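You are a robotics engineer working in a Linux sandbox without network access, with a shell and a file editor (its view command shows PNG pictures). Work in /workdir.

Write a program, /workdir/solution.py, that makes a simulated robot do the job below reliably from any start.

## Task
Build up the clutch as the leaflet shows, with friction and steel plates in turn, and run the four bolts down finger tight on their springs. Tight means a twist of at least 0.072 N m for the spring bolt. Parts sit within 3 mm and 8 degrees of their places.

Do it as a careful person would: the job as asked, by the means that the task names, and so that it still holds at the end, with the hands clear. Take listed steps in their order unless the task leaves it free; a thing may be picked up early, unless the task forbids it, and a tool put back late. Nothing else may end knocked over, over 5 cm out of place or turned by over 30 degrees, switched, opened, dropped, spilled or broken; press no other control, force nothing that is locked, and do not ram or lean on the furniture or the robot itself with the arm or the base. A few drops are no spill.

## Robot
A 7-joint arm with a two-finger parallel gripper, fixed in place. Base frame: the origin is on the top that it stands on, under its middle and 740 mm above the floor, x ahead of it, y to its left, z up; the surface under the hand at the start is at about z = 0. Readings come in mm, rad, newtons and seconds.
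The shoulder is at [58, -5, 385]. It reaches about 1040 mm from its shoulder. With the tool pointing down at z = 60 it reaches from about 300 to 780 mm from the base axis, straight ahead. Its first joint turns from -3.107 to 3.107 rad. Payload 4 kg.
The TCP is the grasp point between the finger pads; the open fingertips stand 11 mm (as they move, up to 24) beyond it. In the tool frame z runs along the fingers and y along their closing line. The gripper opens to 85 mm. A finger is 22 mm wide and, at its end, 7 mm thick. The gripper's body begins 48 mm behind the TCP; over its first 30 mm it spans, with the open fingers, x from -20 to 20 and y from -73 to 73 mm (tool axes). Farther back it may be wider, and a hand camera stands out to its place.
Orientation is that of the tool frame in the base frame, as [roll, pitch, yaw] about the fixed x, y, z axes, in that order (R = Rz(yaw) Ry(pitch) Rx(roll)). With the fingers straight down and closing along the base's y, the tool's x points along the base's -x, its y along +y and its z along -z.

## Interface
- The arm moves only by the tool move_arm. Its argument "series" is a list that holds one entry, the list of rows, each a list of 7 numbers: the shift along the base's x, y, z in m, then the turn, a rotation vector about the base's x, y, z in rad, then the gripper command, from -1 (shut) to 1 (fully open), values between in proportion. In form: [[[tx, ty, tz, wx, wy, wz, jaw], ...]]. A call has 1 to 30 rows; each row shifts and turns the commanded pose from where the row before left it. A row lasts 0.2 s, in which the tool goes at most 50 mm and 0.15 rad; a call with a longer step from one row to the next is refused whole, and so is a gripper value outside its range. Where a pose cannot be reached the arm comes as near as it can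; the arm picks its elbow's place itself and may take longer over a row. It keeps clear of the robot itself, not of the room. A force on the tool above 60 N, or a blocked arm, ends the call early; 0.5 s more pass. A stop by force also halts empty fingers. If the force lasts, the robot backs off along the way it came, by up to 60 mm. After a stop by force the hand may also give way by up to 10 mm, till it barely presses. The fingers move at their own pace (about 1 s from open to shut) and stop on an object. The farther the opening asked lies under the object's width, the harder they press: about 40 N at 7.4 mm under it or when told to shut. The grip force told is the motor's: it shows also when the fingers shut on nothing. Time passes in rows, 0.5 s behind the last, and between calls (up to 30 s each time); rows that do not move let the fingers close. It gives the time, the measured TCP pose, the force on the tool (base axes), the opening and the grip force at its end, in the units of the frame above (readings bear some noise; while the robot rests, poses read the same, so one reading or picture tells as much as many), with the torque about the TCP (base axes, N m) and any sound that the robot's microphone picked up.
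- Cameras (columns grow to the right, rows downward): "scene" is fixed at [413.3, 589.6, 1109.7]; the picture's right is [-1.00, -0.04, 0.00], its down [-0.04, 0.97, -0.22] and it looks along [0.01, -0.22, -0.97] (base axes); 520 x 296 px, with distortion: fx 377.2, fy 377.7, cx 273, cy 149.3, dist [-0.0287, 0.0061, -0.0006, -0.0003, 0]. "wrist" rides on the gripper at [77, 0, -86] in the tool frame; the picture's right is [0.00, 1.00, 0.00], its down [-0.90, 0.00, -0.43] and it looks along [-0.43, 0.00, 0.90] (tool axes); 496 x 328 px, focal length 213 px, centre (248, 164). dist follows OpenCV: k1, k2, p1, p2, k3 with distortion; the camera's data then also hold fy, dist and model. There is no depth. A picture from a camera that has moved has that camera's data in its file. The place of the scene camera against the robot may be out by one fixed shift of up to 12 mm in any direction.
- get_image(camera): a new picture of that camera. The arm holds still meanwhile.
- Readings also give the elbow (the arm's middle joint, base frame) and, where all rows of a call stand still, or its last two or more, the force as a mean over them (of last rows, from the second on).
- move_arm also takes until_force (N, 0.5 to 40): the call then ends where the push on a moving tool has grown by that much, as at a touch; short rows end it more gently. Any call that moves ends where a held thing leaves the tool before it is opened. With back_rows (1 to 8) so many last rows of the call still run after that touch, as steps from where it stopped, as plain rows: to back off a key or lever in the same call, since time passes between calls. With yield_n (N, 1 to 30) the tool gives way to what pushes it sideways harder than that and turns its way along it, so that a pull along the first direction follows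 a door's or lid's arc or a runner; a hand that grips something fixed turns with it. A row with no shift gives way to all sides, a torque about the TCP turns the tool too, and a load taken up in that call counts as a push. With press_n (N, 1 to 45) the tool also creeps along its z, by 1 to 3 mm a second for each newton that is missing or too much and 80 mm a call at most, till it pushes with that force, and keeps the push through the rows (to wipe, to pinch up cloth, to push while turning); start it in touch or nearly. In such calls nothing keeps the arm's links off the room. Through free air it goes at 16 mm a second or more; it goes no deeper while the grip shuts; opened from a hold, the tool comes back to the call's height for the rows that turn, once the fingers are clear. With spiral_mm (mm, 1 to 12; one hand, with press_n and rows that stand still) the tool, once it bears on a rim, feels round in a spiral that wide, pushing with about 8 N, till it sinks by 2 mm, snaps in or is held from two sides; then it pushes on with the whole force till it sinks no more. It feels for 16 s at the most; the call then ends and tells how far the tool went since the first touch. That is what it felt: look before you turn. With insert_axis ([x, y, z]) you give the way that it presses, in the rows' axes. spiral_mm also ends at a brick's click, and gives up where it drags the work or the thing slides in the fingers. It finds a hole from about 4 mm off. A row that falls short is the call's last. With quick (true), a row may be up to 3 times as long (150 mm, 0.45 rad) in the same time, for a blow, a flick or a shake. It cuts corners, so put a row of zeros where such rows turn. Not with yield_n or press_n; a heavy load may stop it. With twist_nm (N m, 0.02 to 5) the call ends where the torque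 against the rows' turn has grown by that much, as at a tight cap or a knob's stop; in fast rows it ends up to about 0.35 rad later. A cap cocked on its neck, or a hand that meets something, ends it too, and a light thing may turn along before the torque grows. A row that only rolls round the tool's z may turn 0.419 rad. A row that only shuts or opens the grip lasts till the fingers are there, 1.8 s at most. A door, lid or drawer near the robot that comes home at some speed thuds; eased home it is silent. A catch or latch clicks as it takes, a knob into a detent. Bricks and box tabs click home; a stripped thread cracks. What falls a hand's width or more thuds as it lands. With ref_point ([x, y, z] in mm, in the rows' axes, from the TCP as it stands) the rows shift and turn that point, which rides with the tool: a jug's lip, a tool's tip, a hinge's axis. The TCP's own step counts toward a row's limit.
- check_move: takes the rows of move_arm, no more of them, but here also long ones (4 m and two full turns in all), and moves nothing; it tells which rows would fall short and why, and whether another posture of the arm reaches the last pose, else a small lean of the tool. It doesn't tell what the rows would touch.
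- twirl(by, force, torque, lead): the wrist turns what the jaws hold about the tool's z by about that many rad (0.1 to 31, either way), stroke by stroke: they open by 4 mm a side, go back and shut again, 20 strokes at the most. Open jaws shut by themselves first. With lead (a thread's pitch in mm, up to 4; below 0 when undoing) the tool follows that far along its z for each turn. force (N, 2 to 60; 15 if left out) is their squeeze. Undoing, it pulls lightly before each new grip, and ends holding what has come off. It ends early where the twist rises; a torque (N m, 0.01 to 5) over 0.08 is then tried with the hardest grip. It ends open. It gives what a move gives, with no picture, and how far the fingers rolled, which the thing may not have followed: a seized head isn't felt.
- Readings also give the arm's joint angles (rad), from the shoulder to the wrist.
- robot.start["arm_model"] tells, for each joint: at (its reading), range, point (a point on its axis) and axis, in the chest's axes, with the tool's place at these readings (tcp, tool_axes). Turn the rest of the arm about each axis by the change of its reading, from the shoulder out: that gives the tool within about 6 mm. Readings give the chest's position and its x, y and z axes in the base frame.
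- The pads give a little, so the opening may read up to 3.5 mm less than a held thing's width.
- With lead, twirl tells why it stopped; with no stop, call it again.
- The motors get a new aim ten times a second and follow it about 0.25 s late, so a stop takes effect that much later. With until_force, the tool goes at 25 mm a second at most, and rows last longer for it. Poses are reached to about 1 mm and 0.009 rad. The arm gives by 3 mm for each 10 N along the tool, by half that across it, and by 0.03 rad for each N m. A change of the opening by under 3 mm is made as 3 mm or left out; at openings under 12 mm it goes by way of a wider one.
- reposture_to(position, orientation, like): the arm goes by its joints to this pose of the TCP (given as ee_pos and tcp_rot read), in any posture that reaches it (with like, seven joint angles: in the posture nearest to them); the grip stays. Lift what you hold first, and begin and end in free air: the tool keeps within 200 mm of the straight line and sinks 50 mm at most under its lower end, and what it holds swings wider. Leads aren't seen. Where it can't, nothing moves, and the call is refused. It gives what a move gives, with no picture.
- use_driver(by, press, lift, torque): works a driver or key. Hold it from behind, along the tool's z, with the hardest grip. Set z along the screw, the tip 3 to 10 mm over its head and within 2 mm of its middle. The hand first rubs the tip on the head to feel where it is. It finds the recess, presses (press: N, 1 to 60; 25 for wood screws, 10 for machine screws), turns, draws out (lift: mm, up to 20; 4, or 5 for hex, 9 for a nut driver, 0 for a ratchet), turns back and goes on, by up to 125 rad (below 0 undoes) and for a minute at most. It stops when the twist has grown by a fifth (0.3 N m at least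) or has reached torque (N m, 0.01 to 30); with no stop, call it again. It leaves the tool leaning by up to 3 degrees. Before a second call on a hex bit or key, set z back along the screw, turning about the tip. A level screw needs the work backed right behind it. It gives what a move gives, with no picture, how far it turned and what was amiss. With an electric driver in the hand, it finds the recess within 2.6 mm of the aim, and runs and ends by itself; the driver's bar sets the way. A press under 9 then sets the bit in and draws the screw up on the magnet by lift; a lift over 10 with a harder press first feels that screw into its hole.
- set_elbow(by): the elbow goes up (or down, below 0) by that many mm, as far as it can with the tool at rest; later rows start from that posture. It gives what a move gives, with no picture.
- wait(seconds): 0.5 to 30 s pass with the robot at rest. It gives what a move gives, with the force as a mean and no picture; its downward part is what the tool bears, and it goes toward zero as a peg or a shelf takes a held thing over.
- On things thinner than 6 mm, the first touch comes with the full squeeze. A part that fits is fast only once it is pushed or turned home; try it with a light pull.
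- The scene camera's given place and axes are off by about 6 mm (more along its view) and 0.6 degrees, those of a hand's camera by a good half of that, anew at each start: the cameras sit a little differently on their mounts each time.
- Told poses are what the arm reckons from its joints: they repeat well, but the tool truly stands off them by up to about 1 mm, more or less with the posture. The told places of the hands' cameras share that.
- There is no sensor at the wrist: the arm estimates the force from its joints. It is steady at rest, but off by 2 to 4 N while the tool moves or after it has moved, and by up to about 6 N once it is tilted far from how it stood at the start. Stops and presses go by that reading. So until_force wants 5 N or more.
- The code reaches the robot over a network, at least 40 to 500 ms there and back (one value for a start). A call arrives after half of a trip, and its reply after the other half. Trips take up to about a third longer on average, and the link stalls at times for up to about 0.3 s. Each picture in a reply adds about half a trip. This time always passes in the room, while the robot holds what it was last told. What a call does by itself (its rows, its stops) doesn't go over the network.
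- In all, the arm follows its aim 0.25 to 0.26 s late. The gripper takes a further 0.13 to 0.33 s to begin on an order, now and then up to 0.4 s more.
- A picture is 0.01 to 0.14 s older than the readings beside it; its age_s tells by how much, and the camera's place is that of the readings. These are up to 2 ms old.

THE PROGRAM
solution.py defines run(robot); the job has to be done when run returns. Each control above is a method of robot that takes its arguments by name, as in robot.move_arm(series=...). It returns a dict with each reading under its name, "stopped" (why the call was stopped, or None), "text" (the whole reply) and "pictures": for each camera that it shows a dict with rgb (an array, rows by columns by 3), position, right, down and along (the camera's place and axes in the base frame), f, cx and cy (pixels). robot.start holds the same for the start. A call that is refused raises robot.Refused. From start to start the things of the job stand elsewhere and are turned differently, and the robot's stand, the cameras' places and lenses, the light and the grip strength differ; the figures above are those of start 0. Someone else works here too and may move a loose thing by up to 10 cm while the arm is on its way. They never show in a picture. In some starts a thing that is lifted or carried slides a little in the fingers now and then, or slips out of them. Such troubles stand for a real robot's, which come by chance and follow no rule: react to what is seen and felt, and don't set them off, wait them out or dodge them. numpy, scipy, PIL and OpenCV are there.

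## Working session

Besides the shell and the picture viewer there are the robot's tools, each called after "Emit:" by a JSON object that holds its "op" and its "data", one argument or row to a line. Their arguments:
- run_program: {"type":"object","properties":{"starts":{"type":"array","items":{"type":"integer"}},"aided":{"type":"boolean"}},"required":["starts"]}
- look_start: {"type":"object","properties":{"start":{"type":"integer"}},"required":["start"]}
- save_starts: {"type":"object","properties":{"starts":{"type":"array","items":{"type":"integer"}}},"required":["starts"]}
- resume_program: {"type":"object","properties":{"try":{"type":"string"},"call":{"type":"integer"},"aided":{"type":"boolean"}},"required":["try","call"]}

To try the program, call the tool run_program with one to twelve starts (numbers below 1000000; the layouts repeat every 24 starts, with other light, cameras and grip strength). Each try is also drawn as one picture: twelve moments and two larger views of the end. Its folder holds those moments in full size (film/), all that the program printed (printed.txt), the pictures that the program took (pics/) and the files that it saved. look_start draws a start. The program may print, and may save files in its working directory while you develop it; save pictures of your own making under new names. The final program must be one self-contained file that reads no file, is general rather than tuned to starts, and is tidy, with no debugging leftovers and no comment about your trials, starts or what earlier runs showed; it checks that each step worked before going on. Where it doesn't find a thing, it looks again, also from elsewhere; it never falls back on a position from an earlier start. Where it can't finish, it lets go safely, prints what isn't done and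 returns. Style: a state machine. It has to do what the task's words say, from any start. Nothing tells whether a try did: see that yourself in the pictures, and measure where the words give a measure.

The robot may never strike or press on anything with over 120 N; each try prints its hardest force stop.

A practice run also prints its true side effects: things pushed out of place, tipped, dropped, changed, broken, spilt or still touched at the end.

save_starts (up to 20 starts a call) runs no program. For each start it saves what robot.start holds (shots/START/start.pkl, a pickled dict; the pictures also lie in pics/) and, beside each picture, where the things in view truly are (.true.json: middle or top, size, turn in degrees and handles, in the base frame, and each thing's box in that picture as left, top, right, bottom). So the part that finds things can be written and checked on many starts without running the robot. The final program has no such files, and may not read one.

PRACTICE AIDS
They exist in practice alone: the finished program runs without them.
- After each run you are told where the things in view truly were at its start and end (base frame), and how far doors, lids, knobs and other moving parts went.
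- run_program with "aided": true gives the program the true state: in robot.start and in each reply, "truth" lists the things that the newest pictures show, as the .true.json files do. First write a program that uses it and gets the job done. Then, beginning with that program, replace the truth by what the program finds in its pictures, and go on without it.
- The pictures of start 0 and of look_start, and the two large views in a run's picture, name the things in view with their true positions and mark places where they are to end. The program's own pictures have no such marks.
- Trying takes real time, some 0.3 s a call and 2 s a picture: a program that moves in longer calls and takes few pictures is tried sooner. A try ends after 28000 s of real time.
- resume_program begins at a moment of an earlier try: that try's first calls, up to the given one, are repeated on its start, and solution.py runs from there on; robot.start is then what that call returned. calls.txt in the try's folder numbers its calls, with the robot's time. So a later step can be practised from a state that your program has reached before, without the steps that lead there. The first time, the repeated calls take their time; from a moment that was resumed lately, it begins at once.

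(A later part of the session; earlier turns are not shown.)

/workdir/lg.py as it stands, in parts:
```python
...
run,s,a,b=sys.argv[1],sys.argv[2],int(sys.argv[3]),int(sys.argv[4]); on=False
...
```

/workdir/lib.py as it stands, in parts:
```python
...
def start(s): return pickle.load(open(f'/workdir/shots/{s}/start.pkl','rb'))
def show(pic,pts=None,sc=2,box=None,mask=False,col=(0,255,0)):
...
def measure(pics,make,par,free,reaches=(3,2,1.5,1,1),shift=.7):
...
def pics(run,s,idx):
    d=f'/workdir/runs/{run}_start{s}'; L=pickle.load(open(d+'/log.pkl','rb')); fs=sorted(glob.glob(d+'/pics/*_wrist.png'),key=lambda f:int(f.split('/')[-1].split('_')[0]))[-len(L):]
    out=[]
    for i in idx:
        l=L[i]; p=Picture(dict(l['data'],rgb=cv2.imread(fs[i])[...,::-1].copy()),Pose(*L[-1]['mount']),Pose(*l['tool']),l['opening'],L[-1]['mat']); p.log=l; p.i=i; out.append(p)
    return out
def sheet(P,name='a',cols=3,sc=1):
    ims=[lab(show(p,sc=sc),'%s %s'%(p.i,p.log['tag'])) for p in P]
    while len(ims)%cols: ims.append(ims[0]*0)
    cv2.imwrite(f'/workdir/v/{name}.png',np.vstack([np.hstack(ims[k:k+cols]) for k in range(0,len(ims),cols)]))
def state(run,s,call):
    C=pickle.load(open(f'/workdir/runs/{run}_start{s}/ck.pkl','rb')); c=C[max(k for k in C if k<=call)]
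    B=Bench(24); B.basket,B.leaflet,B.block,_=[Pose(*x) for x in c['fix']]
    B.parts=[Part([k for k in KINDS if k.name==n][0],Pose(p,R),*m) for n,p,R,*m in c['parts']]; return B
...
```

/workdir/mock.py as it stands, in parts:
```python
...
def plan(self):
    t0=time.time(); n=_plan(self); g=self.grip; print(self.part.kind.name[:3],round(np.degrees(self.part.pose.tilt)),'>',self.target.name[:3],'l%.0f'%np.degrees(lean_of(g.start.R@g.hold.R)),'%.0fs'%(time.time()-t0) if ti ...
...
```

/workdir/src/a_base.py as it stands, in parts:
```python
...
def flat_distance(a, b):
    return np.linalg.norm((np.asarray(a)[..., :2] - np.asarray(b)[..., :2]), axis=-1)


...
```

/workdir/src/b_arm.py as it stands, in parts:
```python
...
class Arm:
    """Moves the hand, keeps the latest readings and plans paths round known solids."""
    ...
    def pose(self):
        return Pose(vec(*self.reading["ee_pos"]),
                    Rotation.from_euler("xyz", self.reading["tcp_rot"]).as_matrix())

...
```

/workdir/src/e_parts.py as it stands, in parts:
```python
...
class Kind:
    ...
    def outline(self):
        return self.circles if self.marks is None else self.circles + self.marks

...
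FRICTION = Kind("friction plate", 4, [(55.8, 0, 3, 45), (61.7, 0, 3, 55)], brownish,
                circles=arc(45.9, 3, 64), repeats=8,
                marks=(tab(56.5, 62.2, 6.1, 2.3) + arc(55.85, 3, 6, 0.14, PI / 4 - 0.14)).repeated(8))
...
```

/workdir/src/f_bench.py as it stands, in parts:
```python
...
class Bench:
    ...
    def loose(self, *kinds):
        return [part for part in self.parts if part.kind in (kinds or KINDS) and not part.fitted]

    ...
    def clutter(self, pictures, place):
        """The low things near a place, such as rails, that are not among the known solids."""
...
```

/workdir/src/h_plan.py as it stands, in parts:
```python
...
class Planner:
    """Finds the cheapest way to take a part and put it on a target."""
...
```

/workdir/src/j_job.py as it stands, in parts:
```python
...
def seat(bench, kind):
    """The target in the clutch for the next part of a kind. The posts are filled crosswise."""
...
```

```bash
cd /workdir && cat devbase.py dev3.py x1.py lib.py summ.py lg.py sub.py t18.py
```

```text
import pickle, time as _time, sys, os, traceback
LOG=[]; TAG=['']; CALLS=[0]; ARM=[None]
np.set_printoptions(suppress=True,linewidth=220,precision=3)
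def _f(v):
    if isinstance(v,np.ndarray):
        v=v.ravel()
        if len(v)==6: return '[%.1f %.1f %.1f | %.1f %.1f %.1f]'%(*v[:3],*np.degrees(v[3:]))
        return '['+' '.join('%.1f'%x for x in v)+']'
    if isinstance(v,(float,np.floating)): return '%.2f'%v
    return str(v)
def note(*a): print('#%d/%d %.0fs'%(CALLS[0],len(LOG)-1,ARM[0].reading['time'] if ARM[0] else 0),*[_f(v) for v in a])
def snap(self):
    r=self.arm.robot.get_image(camera="wrist"); data=r["pictures"]["wrist"]
    LOG.append(dict(data={k:v for k,v in data.items() if k!='rgb'},tool=(self.arm.pose.p,self.arm.pose.R),opening=self.arm.opening,mount=(self.mount.p,self.mount.R),mat=self.mat,truth=r.get('truth'),q=self.arm.joints,time=self.arm.reading['time'],tag=TAG[0],call=CALLS[0]))
    return Picture(data, self.mount, self.arm.pose, self.arm.opening, self.mat)
Eyes.snap=snap
class Proxy:
    def __init__(s,r): s._r=r; s.start=r.start; s.Refused=r.Refused
    def __getattr__(s,n):
        f=getattr(s._r,n)
        def g(**k):
            CALLS[0]+=1; return f(**k)
        return g
def run(robot):
    try: body(Proxy(robot))
    except Exception: print(traceback.format_exc())
    pickle.dump(LOG,open('log.pkl','wb'))
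    print('\n'*40+' '*3000)
def pr(arm,tag=''):
    r=arm.reading; note(tag,r['ee_pos'],r['tcp_rot'],'w',r['grip_width'],r['grasp_force'],'F',r['contact_force'],'M',r['moment'],(r['stopped'] or '')[:90],{k:v for k,v in r.items() if k not in ('stopped','text','time','ee_pos','tcp_rot','contact_force','moment','grip_width','grasp_force','joint angles','elbow',"joints allow a turn about the tool's z of",'chest position','chest axes','truth','pictures') and not k.startswith('stopped') and not k.startswith('hardest')} or '')
def tr(name,b,near=None,d=70,src=None):
    out=[t for t in (src or LOG[-1]).get('truth') or [] if name in t['name'] and (near is None or flat_distance(t['centre'],near)<d)]
    for t in out: print('      T',t['name'],_f(b.local(t['centre'])),'yaw %.0f'%wrap(t['yaw']-np.degrees(b.yaw),360),'tilt',t['tilt'])
    return out
START=int(os.getcwd().split('start')[-1].split('_')[0]) if 'start' in os.getcwd() else -1
def _wrap(name):
    f=getattr(Job,name)
    def g(self):
        TAG[0]=(name,self.part.kind.name if self.part else '',len(self.bench.fitted())); t0=_time.time()
        if name=='choose': save(self)
        try: nxt=f(self)
        except Trouble as e:
            note('!!',name,TAG[0][1:],'tcp',self.bench.basket.local(self.arm.pose.p) if self.bench.basket else '','w',self.arm.opening,self.arm.stopped[:80]); raise
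        except Exception: print('!!BUG',traceback.format_exc()); raise
        b=self.bench.basket; part=self.part
        if name=='learn':
            LOG[-1]['basket']=(b.p,b.R,self.eyes.mount.p,self.eyes.mount.R); LOG[-1]['more']=(self.bench.leaflet.p,self.bench.leaflet.R,self.bench.block.p,self.bench.block.R)
            saveov(self)
        if name in ('learn','search'): note(name,[(p.kind.name[:3],b.local(p.middle).round().astype(int).tolist()) for p in self.bench.loose() if name=='learn' or p.kind is self.steps_left[0]])
        if name=='inspect':
            note('=====',len(self.bench.fitted()),part.kind.name,b.local(part.middle),'tilt %.0f'%np.degrees(part.pose.tilt),len(self.pictures)); tr(part.kind.name,b,part.middle,20)
        if name=='plan':
            grip=self.grip; note('plan',self.target.name,np.degrees(self.target.poses[0].tilt),'w',grip.pinch.width,grip.gape,'lean',np.degrees(lean_of(grip.start.R@grip.hold.R)),grip.hold.local(grip.pinch.frame.p),'t',_time.time()-t0)
        if name=='check':
            note('check',part.kind.name,part.fitted,part.tight,nxt.__name__)
            if not part.fitted: tr(part.kind.name,b,part.middle,25)
        return nxt
    g.__name__=name; setattr(Job,name,g)
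for _n in 'learn choose search inspect plan pick put check ease tighten dropped recover finish give_up'.split(): _wrap(_n)
def saveov(job):
    pickle.dump([(p.rgb.astype(np.uint8),p.told.p,p.told.R,p.focal,p.centre,p.tool.p,p.tool.R,p.opening) for p in job.bench.overview],open('ov.pkl','wb'))
def save(job):
    b=job.bench
    CK[CALLS[0]]=dict(fix=[(x.p,x.R) for x in (b.basket,b.leaflet,b.block,job.eyes.mount)],mat=job.eyes.mat,parts=[(p.kind.name,p.pose.p,p.pose.R,p.measured,p.fitted,p.tight) for p in b.parts],jaw=job.arm.jaw,model=job.arm.robot.start,time=job.arm.reading['time'],hints={k.name:v for k,v in job.hints.items()})
    CK[CALLS[0]]['model']={k:v for k,v in job.arm.robot.start.items() if k in ('arm_model','chest position','chest axes','ee_pos','tcp_rot','grip_width')}
    pickle.dump(CK,open('ck.pkl','wb')); pickle.dump(LOG,open('log.pkl','wb'))
CK={}
def restore(robot,run,call):
    d=f'/workdir/runs/{run}_start{START}'; c=pickle.load(open(d+'/ck.pkl','rb'))[call]
    robot.start=c['model']; job=Job(robot); b=job.bench; job.arm.call('wait',seconds=0.5); CALLS[0]+=call
    b.basket,b.leaflet,b.block,job.eyes.mount=[Pose(*x) for x in c['fix']]; job.eyes.mat=c['mat']; b.headroom=24; job.arm.jaw=c['jaw']
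    K={k.name:k for k in KINDS}; b.parts=[Part(K[n],Pose(p,R),*m) for n,p,R,*m in c['parts']]; job.hints={K[k]:v for k,v in c['hints'].items()}
    b.overview=[Picture(dict(rgb=rgb,position=p,right=R[:,0],down=R[:,1],along=R[:,2],f=f[0],cx=cc[0],cy=cc[1]),job.eyes.mount,Pose(tp,tR),o,c['mat']) for rgb,p,R,f,cc,tp,tR,o in pickle.load(open(d+'/ov.pkl','rb'))]
    saveov(job); return job
RESUME=None
def body(robot):
    job=restore(robot,*RESUME) if RESUME else Job(robot); ARM[0]=job.arm; JOB.append(job)
    job.run(job.choose if RESUME else job.learn); note('end',len(job.bench.fitted()),'cpu',_time.process_time())
JOB=[]
# injected experiments
if START in (4,10):
    _rd=Hand.run_down
    def rd(self,bolt):
        ok=_rd(self,bolt); arm=self.arm; n=len(self.bench.fitted(BOLT))
        if ok and n>1:
            arm.lower(Pose(vec(*arm.pose.p[:2],BOLT_SEAT+3.5+24.2),arm.pose.R),7)
            for t in ((0.2,0.3),(0.3,0.5),(0.5,0.9))[n-2]:
                r=arm.call('twirl',by=4,force=15,torque=t,lead=1.0); arm.jaw=arm.opening/42.5-1; pr(arm,'ladder %.1f'%t)
                head=arm.pose((0,0,21)); arm.line(Pose(vec(*head[:2],117.7),swing(arm.pose.axis,-UP)@arm.pose.R),4,touch=12)
            self.rise_over(110)
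        elif ok:
            arm.lower(Pose(vec(*arm.pose.p[:2],BOLT_SEAT+3.5+24.2),arm.pose.R),7); arm.set_jaws(0); pr(arm,'shut')
            for k in range(6):
                arm.call('move_arm',series=[[[0,0,0,0,0,-np.radians(1.5),-1]]+arm.still(2)]); pr(arm,'slow')
                if abs(arm.reading['moment'][2])>0.3: break
            arm.set_jaws(21); self.rise_over(110)
        return ok
    Hand.run_down=rd
if START in (12,):
    _put=Hand.put; DONE=set()
    def put(self,part,grip,target):
        n=len(self.bench.fitted())
        if target.name=='basket' and n<7 and n not in DONE:
            DONE.add(n); e=[(0,0,4),(0,0,8),(2.5,0,0),(0,0,15),(0,0,-12),(3,0,-6),(1,2,3)][n]; note('inject',e)
            target=replace(target,poses=[p.nudged(vec(e[0],e[1],0,0,0,np.radians(e[2]))) for p in target.poses])
        return _put(self,part,grip,target)
    Hand.put=put
if START in (16,):
    _put=Hand.put; DONE=set()
    def put(self,part,grip,target):
        n=len(self.bench.fitted())
        if target.name=='basket' and n in (2,5,8,9,10) and n not in DONE:
            DONE.add(n); note('inject mat')
            self.arm.travel(Pose(mat_target(self.bench,part,[np.eye(3)]).poses[0].p+110*UP,self.arm.pose.R if n<9 else self.arm.pose.R@rot_y(0.4)))
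            self.let_go(grip.gape+10); raise Dropped('injected')
        return _put(self,part,grip,target)
    Hand.put=put
import glob,pickle,json,time
for _f in sorted(glob.glob('/workdir/src/*.py')): exec(compile(open(_f).read(),_f,'exec'))
from util import mont
def start(s): return pickle.load(open(f'/workdir/shots/{s}/start.pkl','rb'))
def show(pic,pts=None,sc=2,box=None,mask=False,col=(0,255,0)):
    im=pic.rgb.copy()
    if mask: im[...,0]+=60*(1-pic.free)
    im=cv2.resize(np.clip(im,0,255).astype(np.uint8)[...,::-1],None,fx=sc,fy=sc,interpolation=cv2.INTER_CUBIC)
    if pts is not None:
        uv=(pic.project(pts)+.5)*sc-.5
        for u,v in uv:
            if 0<=u<im.shape[1]-1 and 0<=v<im.shape[0]-1: im[int(round(v)),int(round(u))]=col; im[int(round(v)),int(round(u))+(sc>1)-(u>im.shape[1]-3)]=col
        if box:
            m=np.median(uv,0).astype(int); im=cv2.getRectSubPix(im,(2*box,2*box),(float(m[0]),float(m[1])))
    return im
def lab(im,t): cv2.putText(im,str(t),(3,14),0,.45,(0,255,255),1); return im
def loadlog(d,mount=None,keep=lambda l:True):
    L=pickle.load(open(d+'/log.pkl','rb')); fs=sorted(glob.glob(d+'/pics/*_wrist.png'),key=lambda f:int(f.split('/')[-1].split('_')[0]))[-len(L):]
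    cal=[l['basket'] for l in L if 'basket' in l]
    out=[]
    for l,f in zip(L,fs):
        if not keep(l): continue
        data=dict(l['data'],rgb=cv2.imread(f)[...,::-1].copy())
        m=mount or (Pose(*cal[-1][2:]) if cal else Pose(*l['mount']))
        p=Picture(data,m,Pose(*l['tool']),l['opening'],L[-1]['mat']); p.log=l; p.file=f; out.append(p)
    return out,(Pose(*cal[-1][:2]) if cal else None)
np.set_printoptions(suppress=True,linewidth=200)
def loadcal(run):
    P,b=loadlog(run); C=[p for p in P if p.log['tag'] in ('top','cal')][-8:]
    b,sh,m=calibrate(C,b,NO_SHIFT)
    for p in P: p.camera=p.told@m
    return P,b,m
import os
def rundir(s): return sorted(d for d in glob.glob(f'/workdir/runs/*_start{s}') if os.path.basename(d)[:3] in ('009','010','011'))[-1]
def dataset(s):
    P,b=loadlog(rundir(s)); 
    T=[]
    for p in P:
        for t in p.log['truth'] or []:
            if all(t['name']!=u['name'] or flat_distance(t['centre'],u['centre'])>5 for u in T): T.append(t)
    return P,b,T
def ortho(p,pose,hx,hy,z,res):
    x,y=np.meshgrid(np.arange(-hx,hx+1e-6,res),np.arange(hy,-hy-1e-6,-res))
    uv=p.project(pose(np.stack([x,y,0*x+z],-1))).astype(np.float32)
    im=np.clip(cv2.remap(p.rgb,uv,None,cv2.INTER_CUBIC),0,255).astype(np.uint8)[...,::-1].copy()
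    return im
def ticks(im,hx,hy,res,step):
    for v in np.arange(-(hx//step)*step,hx,step): cv2.line(im,(int((v+hx)/res),0),(int((v+hx)/res),8),(0,255,0)); cv2.putText(im,'%d'%v,(int((v+hx)/res)-8,20),0,.35,(0,255,0))
    for v in np.arange(-(hy//step)*step,hy,step): cv2.line(im,(0,int((hy-v)/res)),(8,int((hy-v)/res)),(0,255,0)); cv2.putText(im,'%d'%v,(10,int((hy-v)/res)+4),0,.35,(0,255,0))
    return im
def measure(pics,make,par,free,reaches=(3,2,1.5,1,1),shift=.7):
    par=dict(par); off=np.zeros((len(pics),3))
    for reach in reaches:
        o=make(par); obs=[]
        for p,d in zip(pics,off):
            X=o.points+d; seen=p.sees(X); n,of,v=p.find_edges(X,o.tangents,reach); obs.append((seen&v,p.project(X)+n*of[:,None],n))
        def res(x):
            o=make(dict(par,**dict(zip(free,x)))); D=x[len(free):].reshape(-1,3)
            return np.concatenate([((p.project(o.points+d)-uv)*n).sum(1)[ok] for p,d,(ok,uv,n) in zip(pics,D,obs)]+[D.ravel()*shift*4])
        r=optimize.least_squares(res,np.r_[[par[k] for k in free],off.ravel()],loss='cauchy',f_scale=.4,max_nfev=12); par.update(zip(free,r.x)); off=r.x[len(free):].reshape(-1,3)
    print({k:round(float(par[k]),2) for k in free},'med',np.median(abs(r.fun)).round(2))
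    return par,off
exec(open('/workdir/known.py').read())
def dataset(s):
    k=KNOWN[s]; m=Pose(vec(*k['m'][:3]),rot(k['m'][3:])); P,_=loadlog(rundir(s),m); b=level(*k['b'][:2],0,k['b'][2])
    T=[]
    for p in P:
        for t in p.log['truth'] or []:
            if all(t['name']!=u['name'] or flat_distance(t['centre'],u['centre'])>5 for u in T): T.append(t)
    return P,b,T
def leaf(s): k=KNOWN[s]; return level(*k['lf'][:2],2,k['lf'][2])
def close(s,run='014',name=None):
    P,b=loadlog(f'/workdir/runs/{run}_start{s}',keep=lambda l:name is None or l['tag'][0]==name); L=pickle.load(open(f'/workdir/runs/{run}_start{s}/log.pkl','rb')); more=[l['more'] for l in L if 'more' in l][0]
    B=Bench(24); B.basket=b; B.leaflet=Pose(*more[:2]); B.block=Pose(*more[2:]); B.overview=[p for p in P if p.log['tag']=='cal']
    G={}
    for p in P:
        if isinstance(p.log['tag'],tuple): G.setdefault(str(p.log['tag']),[]).append(p)
    T=[]
    for p in P:
        for t in p.log['truth'] or []:
            if all(t['name']!=u['name'] or flat_distance(t['centre'],u['centre'])>5 for u in T): T.append(t)
    T+=[t for t in [dict(name=n,centre=c,yaw=y,tilt=t) for n,c,y,t in KNOWN[s]['T']] if all(t['name']!=u['name'] or flat_distance(t['centre'],u['centre'])>5 for u in T)]
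    out=[]
    for Q in G.values():
        kind=[k for k in KINDS if k.name==Q[0].log['tag'][0]][0]; c=vec(*Q[0].log['tag'][1])
        t=[t for t in T if flat_distance(t['centre'],c)<15 and t['name'].split()[-1]==kind.name.split()[-1]]
        out.append((kind,c,Q,t[0] if t else None))
    return B,out
def crop(p,c,half=35,sc=3):
    im=cv2.getRectSubPix(p.rgb[...,::-1].astype(np.uint8).copy(),(2*half,2*half),tuple(map(float,p.project(c))))
    return cv2.resize(im,None,fx=sc,fy=sc,interpolation=cv2.INTER_CUBIC)
def pics(run,s,idx):
    d=f'/workdir/runs/{run}_start{s}'; L=pickle.load(open(d+'/log.pkl','rb')); fs=sorted(glob.glob(d+'/pics/*_wrist.png'),key=lambda f:int(f.split('/')[-1].split('_')[0]))[-len(L):]
    out=[]
    for i in idx:
        l=L[i]; p=Picture(dict(l['data'],rgb=cv2.imread(fs[i])[...,::-1].copy()),Pose(*L[-1]['mount']),Pose(*l['tool']),l['opening'],L[-1]['mat']); p.log=l; p.i=i; out.append(p)
    return out
def sheet(P,name='a',cols=3,sc=1):
    ims=[lab(show(p,sc=sc),'%s %s'%(p.i,p.log['tag'])) for p in P]
    while len(ims)%cols: ims.append(ims[0]*0)
    cv2.imwrite(f'/workdir/v/{name}.png',np.vstack([np.hstack(ims[k:k+cols]) for k in range(0,len(ims),cols)]))
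def state(run,s,call):
    C=pickle.load(open(f'/workdir/runs/{run}_start{s}/ck.pkl','rb')); c=C[max(k for k in C if k<=call)]
    B=Bench(24); B.basket,B.leaflet,B.block,_=[Pose(*x) for x in c['fix']]
    B.parts=[Part([k for k in KINDS if k.name==n][0],Pose(p,R),*m) for n,p,R,*m in c['parts']]; return B
def logof(run,s): return pickle.load(open(f'/workdir/runs/{run}_start{s}/log.pkl','rb'))
def note(*a): pass
import sys,glob,re,collections
run=sys.argv[1]
for d in sorted(glob.glob(f'runs/{run}_start*'),key=lambda d:int(d.split('start')[1])):
    s=d.split('start')[1]
    if len(sys.argv)>2 and s not in sys.argv[2:]: continue
    L=[l.rstrip() for l in open(d+'/printed.txt') if l.strip()]
    C=collections.OrderedDict()
    for i,l in enumerate(L):
        if l.startswith('Trouble'):
            p=L[i-1]; m=re.match(r"(#\d+/\d+) \S+ !! (\w+) \('?([a-z]*)[^,]*, (\d+)\)",p)
            k=(m.group(2),m.group(4),l[9:90]) if m else ('?','?',l[9:90])
            C.setdefault(k,[]).append(m.group(1) if m else '')
        if re.search(r' check .* False False',l): C.setdefault(('check','',l.split(' check ')[1]),[]).append(l.split()[0])
        if '!!BUG' in l: C.setdefault(('BUG','',''),[]).append(str(i))
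    end=[l for l in L if ' end ' in l]
    print(s,'OK' if any(l.startswith('The clutch is') for l in L) else 'FAIL',end[-1] if end else '')
    for k,v in C.items(): print('    ',*k,v[0],'x%d'%len(v) if len(v)>1 else '')
import sys,re
run,s,a,b=sys.argv[1],sys.argv[2],int(sys.argv[3]),int(sys.argv[4]); on=False
for l in open(f'runs/{run}_start{s}/printed.txt'):
    m=re.match(r'#(\d+)/',l)
    if m: on=a<=int(m.group(1))<=b
    if on and l.strip() and not (len(sys.argv)>5 and re.search(sys.argv[5],l)): print(re.sub(r'^(#\S+) \d+s',r'\1',l.rstrip()).replace('clutch ','').replace(' plate','').replace('release ','').replace('lifter ','')[:170])
def sub(f,a,b,n=1):
    f='/workdir/src/'+f+'.py' if '/' not in f else f
    s=open(f).read(); assert s.count(a)>=1,(f,a); s=s.replace(a,b) if n==0 else s.replace(a,b,n); open(f,'w').write(s)
def between(f,a,b,new):
    f='/workdir/src/'+f+'.py' if '/' not in f else f
    s=open(f).read(); i=s.index(a); j=s.index(b,i) if b else len(s); open(f,'w').write(s[:i]+new+s[j:])
exec(open('lib.py').read())
import sys
class Fake:
    class Refused(Exception): pass
for s,call in ((1,190),(4,180),(19,180)):
    B=state('016',s,call); r=Fake(); r.start=start(s); arm=Arm(r,B.airspace)
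    for part in B.loose(FRICTION):
        pl=Planner(arm,B,part); tg=seat(B,FRICTION); out=[]
        for cost,pinch,hold in pl.holds(tg):
            lean=np.degrees(lean_of(hold.R)); 
            t,g=pl.best_grip(pinch,hold)
            if g: c,ch=pl.best_goal(pinch,hold,tg); out.append('w%.0f l%.0f d%.1f cam%+d %s'%(pinch.width,lean,finger_reach(pinch.width)-hold.local(pinch.frame.p)[2],np.sign(hold.R[2,0]),'%.1f'%ch[1] if ch else 'X'))
        print(s,part.middle.round(),flat_distance(part.middle,SHOULDER).round(),len(out),out[:8])
```

```bash
cd /workdir && python lg.py 016 1 178 200; python lg.py 016 4 165 185; python lg.py 016 19 165 180
cat > t19.py <<'E'
exec(open('lib.py').read())
class Fake:
    class Refused(Exception): pass
ims=[]
for s,call,idx in ((1,187,[46,47]),(4,174,[45,46]),(19,172,[45,46])):
    B=state('016',s,call); r=Fake(); r.start=start(s); arm=Arm(r,B.airspace); P=pics('016',s,idx)
    c=P[0].camera.p+P[0].camera.R[:,2]*215
    part=min(B.loose(FRICTION),key=lambda p:flat_distance(p.middle,c))
    print(B.measure(part,P),part.pose.p,np.degrees(part.pose.tilt))
    cl=B.clutter(P,part.middle)
    g=np.uint8(cl.gap<0)*255
    ims+= [show(p,part.pose(part.kind.outline.points),1) for p in P]+[cv2.cvtColor(cv2.resize(g,(496,328)),cv2.COLOR_GRAY2BGR)]
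    t0=time.time(); print(s,Planner(arm,B,part,[cl]).plan(seat(B,FRICTION)) is not None,time.time()-t0,Planner(arm,B,part,[]).plan(seat(B,FRICTION)) is not None)
cv2.imwrite('v/a.png',np.vstack([np.hstack(ims[k:k+3]) for k in (0,3,6)]))
E
python t19.py
```

```text
#178/45 seat steel 0.59 1.00 [0.4 0.1 1.2 | -0.1 0.5 0.7]
#178/45 check steel True False choose
#187/47 measure friction 2 0.58 [347.7 -7.0 14.1] 0.67
#187/47 ===== 4 friction [347.7 -7.0 14.1] tilt 1 2
      T friction [347.4 -7.3 14.0] yaw -176 tilt 0
#187/47 !! plan ('friction', 4) tcp [273.9 -35.7 105.4] w 85.30
Trouble: no way to grip the friction
#194/49 measure friction 2 0.61 [347.6 -7.3 13.6] 1.64
#194/49 ===== 4 friction [347.6 -7.3 13.6] tilt 2 2
      T friction [347.4 -7.3 14.0] yaw -176 tilt 0
#194/49 !! plan ('friction', 4) tcp [317.7 66.8 104.7] w 85.30
Trouble: no way to grip the friction
#170/44 seat steel 0.71 1.00 [0.1 0.4 0.6 | -0.1 0.2 1.3]
#170/44 check steel True False choose
#174/46 measure friction 2 0.69 [369.8 -19.4 13.8] 0.37
#174/46 ===== 4 friction [369.8 -19.4 13.8] tilt 0 2
      T friction [368.1 -18.9 14.0] yaw -177 tilt 0
#174/46 !! plan ('friction', 4) tcp [313.4 37.4 104.1] w 85.20
Trouble: no way to grip the friction
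#184/48 measure friction 2 0.73 [369.6 -19.7 14.3] 0.13
#184/48 ===== 4 friction [369.6 -19.7 14.3] tilt 0 2
      T friction [368.1 -18.9 14.0] yaw -177 tilt 0
#184/48 !! plan ('friction', 4) tcp [339.9 54.4 104.4] w 85.20
Trouble: no way to grip the friction
#172/46 measure friction 2 0.65 [367.5 -86.9 14.2] 1.72
#172/46 ===== 4 friction [367.5 -86.9 14.2] tilt 2 2
      T friction [368.1 -86.5 14.0] yaw -166 tilt 0
#172/46 !! plan ('friction', 4) tcp [287.6 -120.3 110.6] w 85.30
Trouble: no way to grip the friction
True [325.73090598 788.32248232  12.56272603] 0.7008133416536523
1 False 9.633661270141602 True
True [388.51647496 760.72755482  12.33541213] 0.3326176363427742
4 False 9.522780179977417 True
True [894.74400139 246.3364475   12.88537009] 1.4480010078558936
19 False 9.653173208236694 True
```

View /workdir/v/a.png

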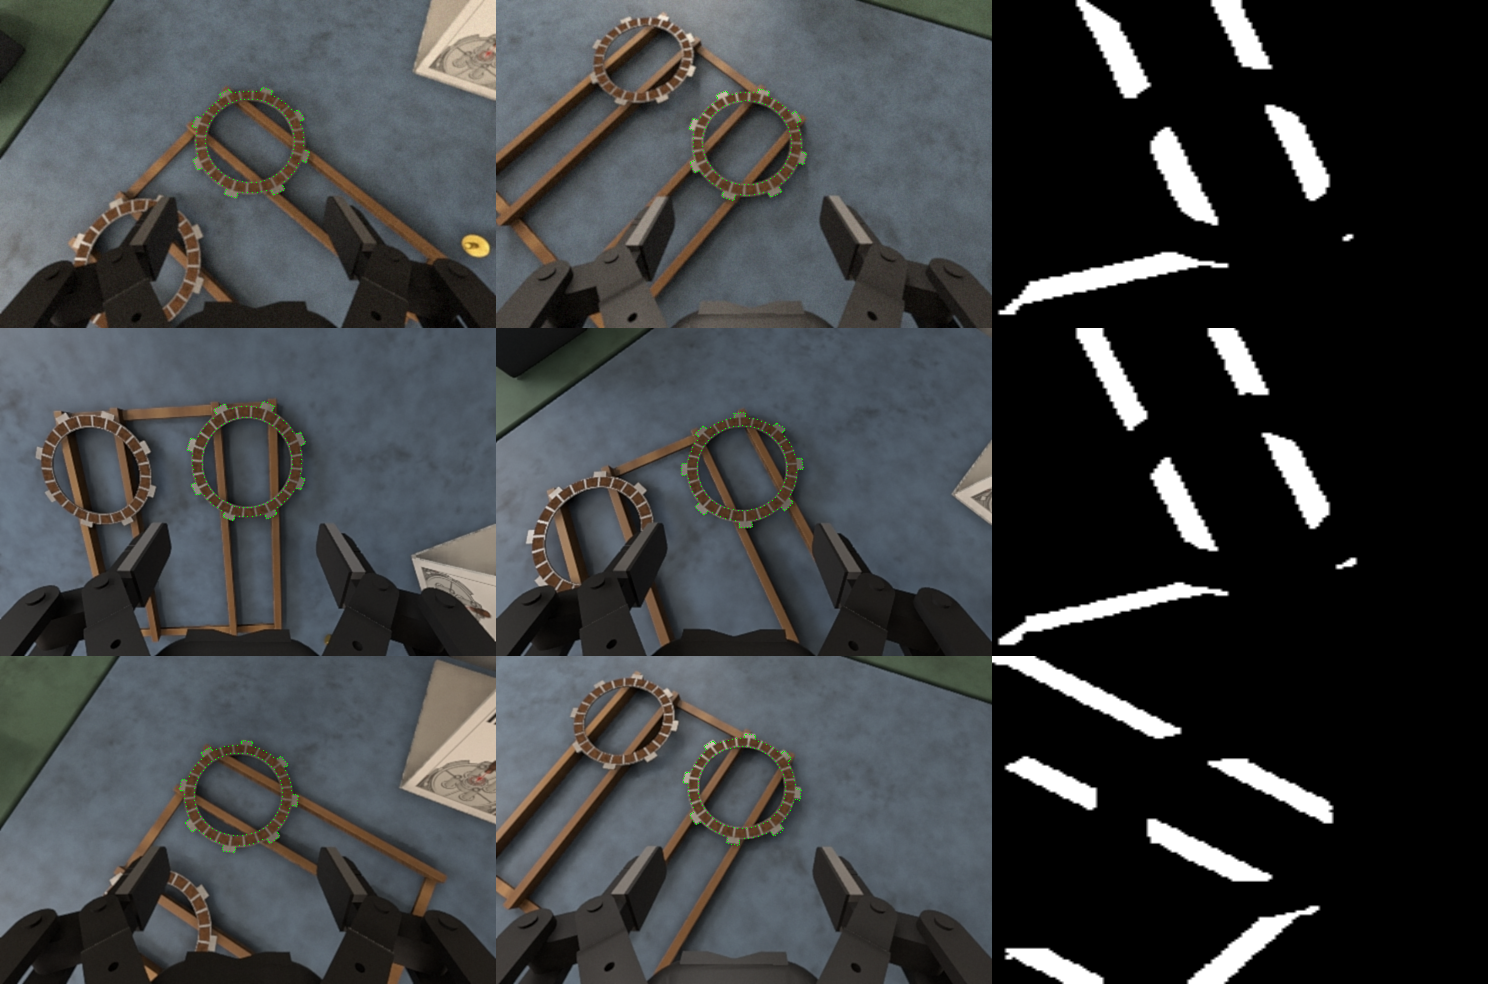

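```bash
cd /workdir && for s in 0 1 4 7 8 11 19 20 21; do echo "== $s"; grep -A6 "===== . friction" runs/016_start$s/printed.txt | grep -E " (plan basket|grip|hold) " | sed -E 's/^#[0-9]+\/[0-9]+ [0-9]+s //' | cut -c1-110 | head -12; done; python lg.py 016 19 330 380
python - <<'E'
exec(open('lib.py').read())
sheet(pics('016',19,range(103,109)))
E
```

```text
== 0
plan basket 0.00 w 11.70 21.70 lean 4.86 [-0.0 -0.0 16.7] t 5.15
grip 11.20 11.70 [-0.4 0.2 0.6 | 0.2 0.2 -0.1]
hold friction plate 1 0.78 0.78 [-0.3 0.6 0.8 | -0.4 -0.0 0.5] 11.20
hold friction plate 1 0.74 0.74 [-0.1 -0.3 -1.0 | 0.7 0.0 -0.0] 11.20
plan basket 0.00 w 11.70 21.70 lean 2.96 [-0.0 -0.0 16.7] t 1.95
grip 11.20 11.70 [-0.6 0.1 -0.4 | 0.1 0.5 -0.1]
hold friction plate 31 0.39 0.49 [-0.0 1.7 3.5 | 3.7 -3.8 0.4] 11.50
hold friction plate 4 0.57 0.73 [0.2 -1.7 1.0 | 2.1 3.2 0.2] 11.50
plan basket 0.00 w 11.70 21.70 lean 0.17 [0.0 0.0 16.7] t 1.95
grip 11.20 11.70 [1.1 0.3 1.2 | -0.0 -0.2 0.1]
hold friction plate 1 0.81 0.81 [0.5 0.5 -0.9 | 0.1 -0.1 0.0] 11.20
hold friction plate 1 0.73 0.73 [-0.5 -0.2 0.3 | -0.1 0.1 -0.1] 11.20
== 1
plan basket 0.00 w 11.70 21.70 lean 5.33 [-0.0 -0.0 16.7] t 2.03
grip 11.10 11.70 [0.9 0.4 1.0 | 0.1 0.2 0.0]
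hold friction plate 1 0.69 0.69 [0.3 -1.9 -0.7 | -0.4 -0.1 -0.2] 11.10
hold friction plate 1 0.76 0.76 [-0.1 0.2 0.2 | -0.0 0.1 0.0] 11.10
plan basket 0.00 w 11.70 21.70 lean 7.36 [-0.0 -0.0 16.7] t 1.18
grip 11.60 11.70 [-0.2 0.4 -0.2 | -0.3 0.1 0.2]
hold friction plate 1 0.62 0.62 [-0.5 -0.1 -0.0 | -2.2 4.0 0.3] 11.60
hold friction plate 1 0.71 0.71 [0.3 -0.3 -2.0 | 0.3 -2.7 0.9] 11.60
Trouble: no way to grip the friction plate
Trouble: no way to grip the friction plate
Trouble: no way to grip the friction plate
Trouble: no way to grip the friction plate
== 4
plan basket 0.00 w 11.70 21.70 lean 3.22 [-0.0 -0.0 16.7] t 1.13
grip 11.20 11.70 [-0.0 0.1 -0.5 | 0.1 0.1 -0.0]
hold friction plate 3 0.54 0.60 [-0.0 -0.5 -1.8 | 1.3 -2.6 0.6] 11.20
hold friction plate 1 0.76 0.76 [0.1 0.2 -0.2 | 0.1 1.1 -0.1] 11.20
plan basket 0.00 w 11.70 21.70 lean 3.60 [-0.0 -0.0 16.7] t 1.30
grip 11.20 11.70 [0.2 0.4 -0.4 | 0.2 -0.1 0.0]
hold friction plate 31 0.59 0.59 [0.9 0.3 -2.1 | 0.5 0.6 0.2] 11.20
hold friction plate 1 0.76 0.76 [-0.9 -0.7 0.1 | 1.2 -2.0 -0.3] 11.20
Trouble: no way to grip the friction plate
Trouble: no way to grip the friction plate
Trouble: no way to grip the friction plate
Trouble: no way to grip the friction plate
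== 7
plan basket 0.00 w 11.70 21.70 lean 9.65 [0.0 0.0 16.7] t 1.26
grip 11.20 11.70 [0.5 0.2 0.2 | 0.2 0.0 0.2]
hold friction plate 1 0.75 0.75 [1.3 -0.5 -0.4 | 0.4 -0.3 0.8] 11.20
plan basket 0.00 w 11.70 21.70 lean 4.73 [-0.0 -0.0 16.7] t 1.11
grip 11.20 11.70 [-0.6 -0.2 0.5 | 0.0 -0.2 0.1]
hold friction plate 1 0.79 0.79 [0.6 0.7 -1.0 | 0.3 0.0 0.1] 11.20
hold friction plate 1 0.76 0.76 [-0.1 -0.2 0.1 | -0.2 -0.0 -0.2] 11.20
plan basket 0.00 w 11.70 21.70 lean 4.75 [-0.0 -0.0 16.7] t 1.03
grip 11.20 11.70 [-0.0 0.6 0.1 | 0.1 0.2 -0.2]
hold friction plate 1 0.74 0.74 [1.9 -0.5 0.3 | 0.4 -0.1 1.2] 11.20
hold friction plate 1 0.74 0.74 [-0.3 -0.1 -0.6 | -0.5 0.1 0.3] 11.20
plan basket 0.00 w 11.70 21.70 lean 14.94 [0.0 0.0 16.7] t 3.21
== 8
plan basket 0.00 w 11.70 21.70 lean 14.91 [0.0 0.0 16.7] t 2.46
grip 11.50 11.70 [-0.1 0.1 -0.1 | -0.2 0.0 0.2]
hold friction plate 1 0.77 0.77 [-0.5 0.6 -0.3 | -0.2 -0.1 -0.4] 11.50
hold friction plate 1 0.76 0.76 [1.0 -0.2 -1.1 | -0.1 0.5 -0.3] 11.50
plan basket 0.00 w 11.70 21.70 lean 4.82 [-0.0 -0.0 16.7] t 2.18
grip 11.50 11.70 [-0.4 -0.5 0.4 | -0.1 0.1 -0.0]
hold friction plate 1 0.78 0.78 [-0.7 1.3 -0.6 | 0.4 0.1 1.9] 11.50
hold friction plate 1 0.77 0.77 [-0.4 0.2 0.1 | -0.0 0.0 -0.1] 11.50
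plan basket 0.00 w 11.70 21.70 lean 4.73 [-0.0 -0.0 16.7] t 4.87
grip 11.50 11.70 [-0.3 0.3 0.9 | 0.2 -0.3 -0.1]
hold friction plate 1 0.81 0.81 [-0.6 1.5 -0.8 | 0.1 -0.3 1.3] 11.50
hold friction plate 1 0.75 0.75 [-0.2 0.2 0.2 | 0.0 0.2 0.1] 11.50
== 11
plan basket 0.00 w 11.70 21.70 lean 7.22 [-0.0 -0.0 16.7] t 3.43
plan basket 0.00 w 11.70 21.70 lean 4.99 [-0.0 -0.0 16.7] t 1.84
grip 11.60 11.70 [0.2 0.7 -0.2 | -0.2 0.1 -0.2]
hold friction plate 1 0.68 0.68 [-0.3 1.3 0.2 | -0.2 -0.2 1.2] 11.60
hold friction plate 1 0.80 0.80 [0.6 0.1 0.1 | 0.8 -1.7 0.4] 11.60
plan basket 0.00 w 11.70 21.70 lean 4.93 [-0.0 -0.0 16.7] t 3.40
grip 11.10 11.70 [-0.1 0.1 -0.5 | 0.1 0.3 0.2]
hold friction plate 1 0.83 0.83 [0.8 0.4 -0.4 | 0.1 0.3 0.2] 11.10
hold friction plate 1 0.71 0.71 [0.1 -0.3 0.4 | -0.2 0.2 0.1] 11.10
plan basket 0.00 w 11.70 21.70 lean 4.98 [-0.0 -0.0 16.7] t 6.72
grip 11.60 11.70 [0.4 0.3 -0.2 | 0.1 0.1 0.2]
hold friction plate 31 0.55 0.55 [0.3 2.2 -1.2 | 1.7 0.3 0.6] 11.10
== 19
plan basket 0.00 w 11.70 21.70 lean 2.43 [-0.0 -0.0 16.7] t 1.27
grip 11.10 11.70 [-0.1 -0.1 -0.2 | -0.3 -0.2 0.2]
hold friction plate 1 0.66 0.66 [0.2 -0.5 -2.2 | 1.0 -0.6 0.8] 11.10
hold friction plate 1 0.70 0.70 [0.3 -0.9 0.7 | -0.1 -2.0 -0.3] 11.10
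plan basket 0.00 w 11.70 21.70 lean 6.35 [0.0 0.0 16.7] t 3.45
grip 11.10 11.70 [0.1 -0.4 -0.4 | -0.0 0.1 -0.2]
hold friction plate 31 0.56 0.56 [-1.5 1.8 -2.1 | 0.9 1.9 0.8] 11.10
hold friction plate 1 0.75 0.75 [0.6 -1.2 1.4 | -0.9 -2.0 0.5] 11.10
Trouble: no way to grip the friction plate
Trouble: no way to grip the friction plate
Trouble: no way to grip the friction plate
Trouble: no way to grip the friction plate
== 20
plan basket 0.00 w 11.70 21.70 lean 5.21 [-0.0 -0.0 16.7] t 2.60
grip 11.20 11.70 [-0.1 -0.8 -0.3 | 0.1 0.1 -0.8]
hold friction plate 1 0.83 0.83 [0.1 0.2 -1.1 | 0.4 -0.1 0.8] 11.20
hold friction plate 1 0.72 0.72 [0.1 0.5 0.4 | -0.1 0.1 0.1] 11.20
plan basket 0.00 w 11.70 21.70 lean 4.26 [-0.0 -0.0 16.7] t 1.19
grip 11.20 11.70 [-0.3 -0.2 -0.5 | 0.0 -0.0 0.0]
hold friction plate 1 0.70 0.70 [-0.2 -0.1 -1.2 | -0.4 -0.1 -0.4] 11.20
hold friction plate 1 0.70 0.70 [0.4 0.1 0.4 | 0.1 -0.2 -0.1] 11.20
plan basket 0.00 w 11.70 21.70 lean 4.79 [-0.0 -0.0 16.7] t 4.39
grip 11.70 11.70 [0.2 -0.6 -0.3 | -0.0 0.2 -0.2]
hold friction plate 1 0.74 0.74 [-1.0 1.1 -0.2 | 0.2 0.0 1.7] 11.70
hold friction plate 1 0.73 0.73 [0.0 -0.5 -0.0 | 0.2 -0.1 0.1] 11.70
== 21
plan basket 0.00 w 11.70 21.70 lean 4.75 [-0.0 -0.0 16.7] t 1.46
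grip 11.20 11.70 [0.4 -0.1 -0.5 | 0.1 0.1 -0.1]
hold friction plate 1 0.78 0.78 [0.2 -0.8 -1.5 | 0.1 0.1 0.3] 11.20
hold friction plate 1 0.72 0.72 [0.3 0.7 0.2 | -0.1 0.1 -0.1] 11.20
plan basket 0.00 w 11.70 21.70 lean 4.72 [-0.0 -0.0 16.7] t 1.50
grip 11.20 11.70 [-0.0 0.0 0.4 | 0.3 0.3 0.0]
hold friction plate 1 0.80 0.80 [0.9 -1.0 -1.6 | 0.9 -3.1 1.7] 11.60
hold friction plate 1 0.69 0.69 [-0.6 1.1 1.7 | -0.1 0.3 0.2] 11.20
plan basket 0.00 w 11.70 21.70 lean 10.24 [-0.0 -0.0 16.7] t 1.57
grip 11.60 11.70 [-0.1 -0.0 -0.4 | 0.1 -0.0 -0.1]
hold friction plate 31 0.45 0.45 [1.6 -1.5 -1.5 | -2.7 -0.1 -0.9] 11.60
hold friction plate 1 0.84 0.84 [-0.1 1.3 1.0 | 2.4 -0.0 1.7] 11.60
#333/100 measure friction 3 0.60 [367.6 -87.1 13.5] 1.79
#333/100 ===== 4 friction [367.6 -87.1 13.5] tilt 2 3
      T friction [368.1 -86.5 14.0] yaw -166 tilt 0
#333/100 !! plan ('friction', 4) tcp [337.1 -14.1 104.5] w 85.30
Trouble: no way to grip the friction
#340/102 measure friction 2 0.52 [367.8 -87.2 12.4] 3.51
#343/103 measure friction 3 0.59 [367.6 -87.1 14.8] 2.33
#343/103 ===== 4 friction [367.6 -87.1 14.8] tilt 2 3
      T friction [368.1 -86.5 14.0] yaw -166 tilt 0
#343/103 plan basket 0.00 w 18.10 28.10 lean 34.82 [0.0 -0.0 23.2] t 12.37
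#346/104 hover friction 0.71 [-0.3 0.4 -0.6 | 2.1 -1.3 0.2]
#349/104 grip 16.00 18.10 [-0.0 -1.0 1.2 | 0.2 -0.4 -0.3]
#352/105 hold friction 31 0.40 0.40 [-1.4 1.3 2.2 | -1.8 -0.3 0.9] 16.00
#355/106 hold friction 31 0.36 0.36 [0.1 1.3 0.4 | 0.6 1.0 0.2] 16.00
#355/106 !! put ('friction', 4) tcp [-26.6 48.9 128.2] w 16.00
Trouble: the friction is not seen in the fingers
#358/107 hold friction 31 0.36 0.39 [5.7 -1.1 -1.0 | 0.0 0.3 -1.0] 16.00
#358/107 !! put ('friction', 4) tcp [-26.2 48.9 128.5] w 16.00
Trouble: the friction is not seen in the fingers
#361/108 hold friction 31 0.35 0.37 [4.1 -1.3 2.3 | 3.0 -1.0 0.6] 16.00
#361/108 !! put ('friction', 4) tcp [-26.9 48.1 128.0] w 16.00
Trouble: the friction is not seen in the fingers
#362/108 !! put ('friction', 4) tcp [-26.7 48.2 168.8] w 16.00
Trouble: the friction cannot be put on the mat as it is held
#366/108 down False [0.2 -0.0 0.7 | 0.2 -0.3 -0.1] [2.0 0.9 0.8]
#374/110 measure friction 2 0.55 [390.3 67.8 12.1] 2.39
#376/111 measure friction 3 0.63 [389.8 67.9 13.9] 0.44
#376/111 ===== 4 friction [389.8 67.9 13.9] tilt 0 3
      T friction [389.4 68.4 14.0] yaw -165 tilt 0
#376/111 !! plan ('friction', 4) tcp [357.6 80.1 130.2] w 85.30
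Trouble: no way to grip the friction
#380/113 measure friction 2 0.65 [389.2 67.5 13.9] 1.02
#380/113 ===== 4 friction [389.2 67.5 13.9] tilt 1 2
      T friction [389.4 68.4 14.0] yaw -165 tilt 0
#380/113 !! plan ('friction', 4) tcp [358.3 81.0 131.2] w 85.30
Trouble: no way to grip the friction
```

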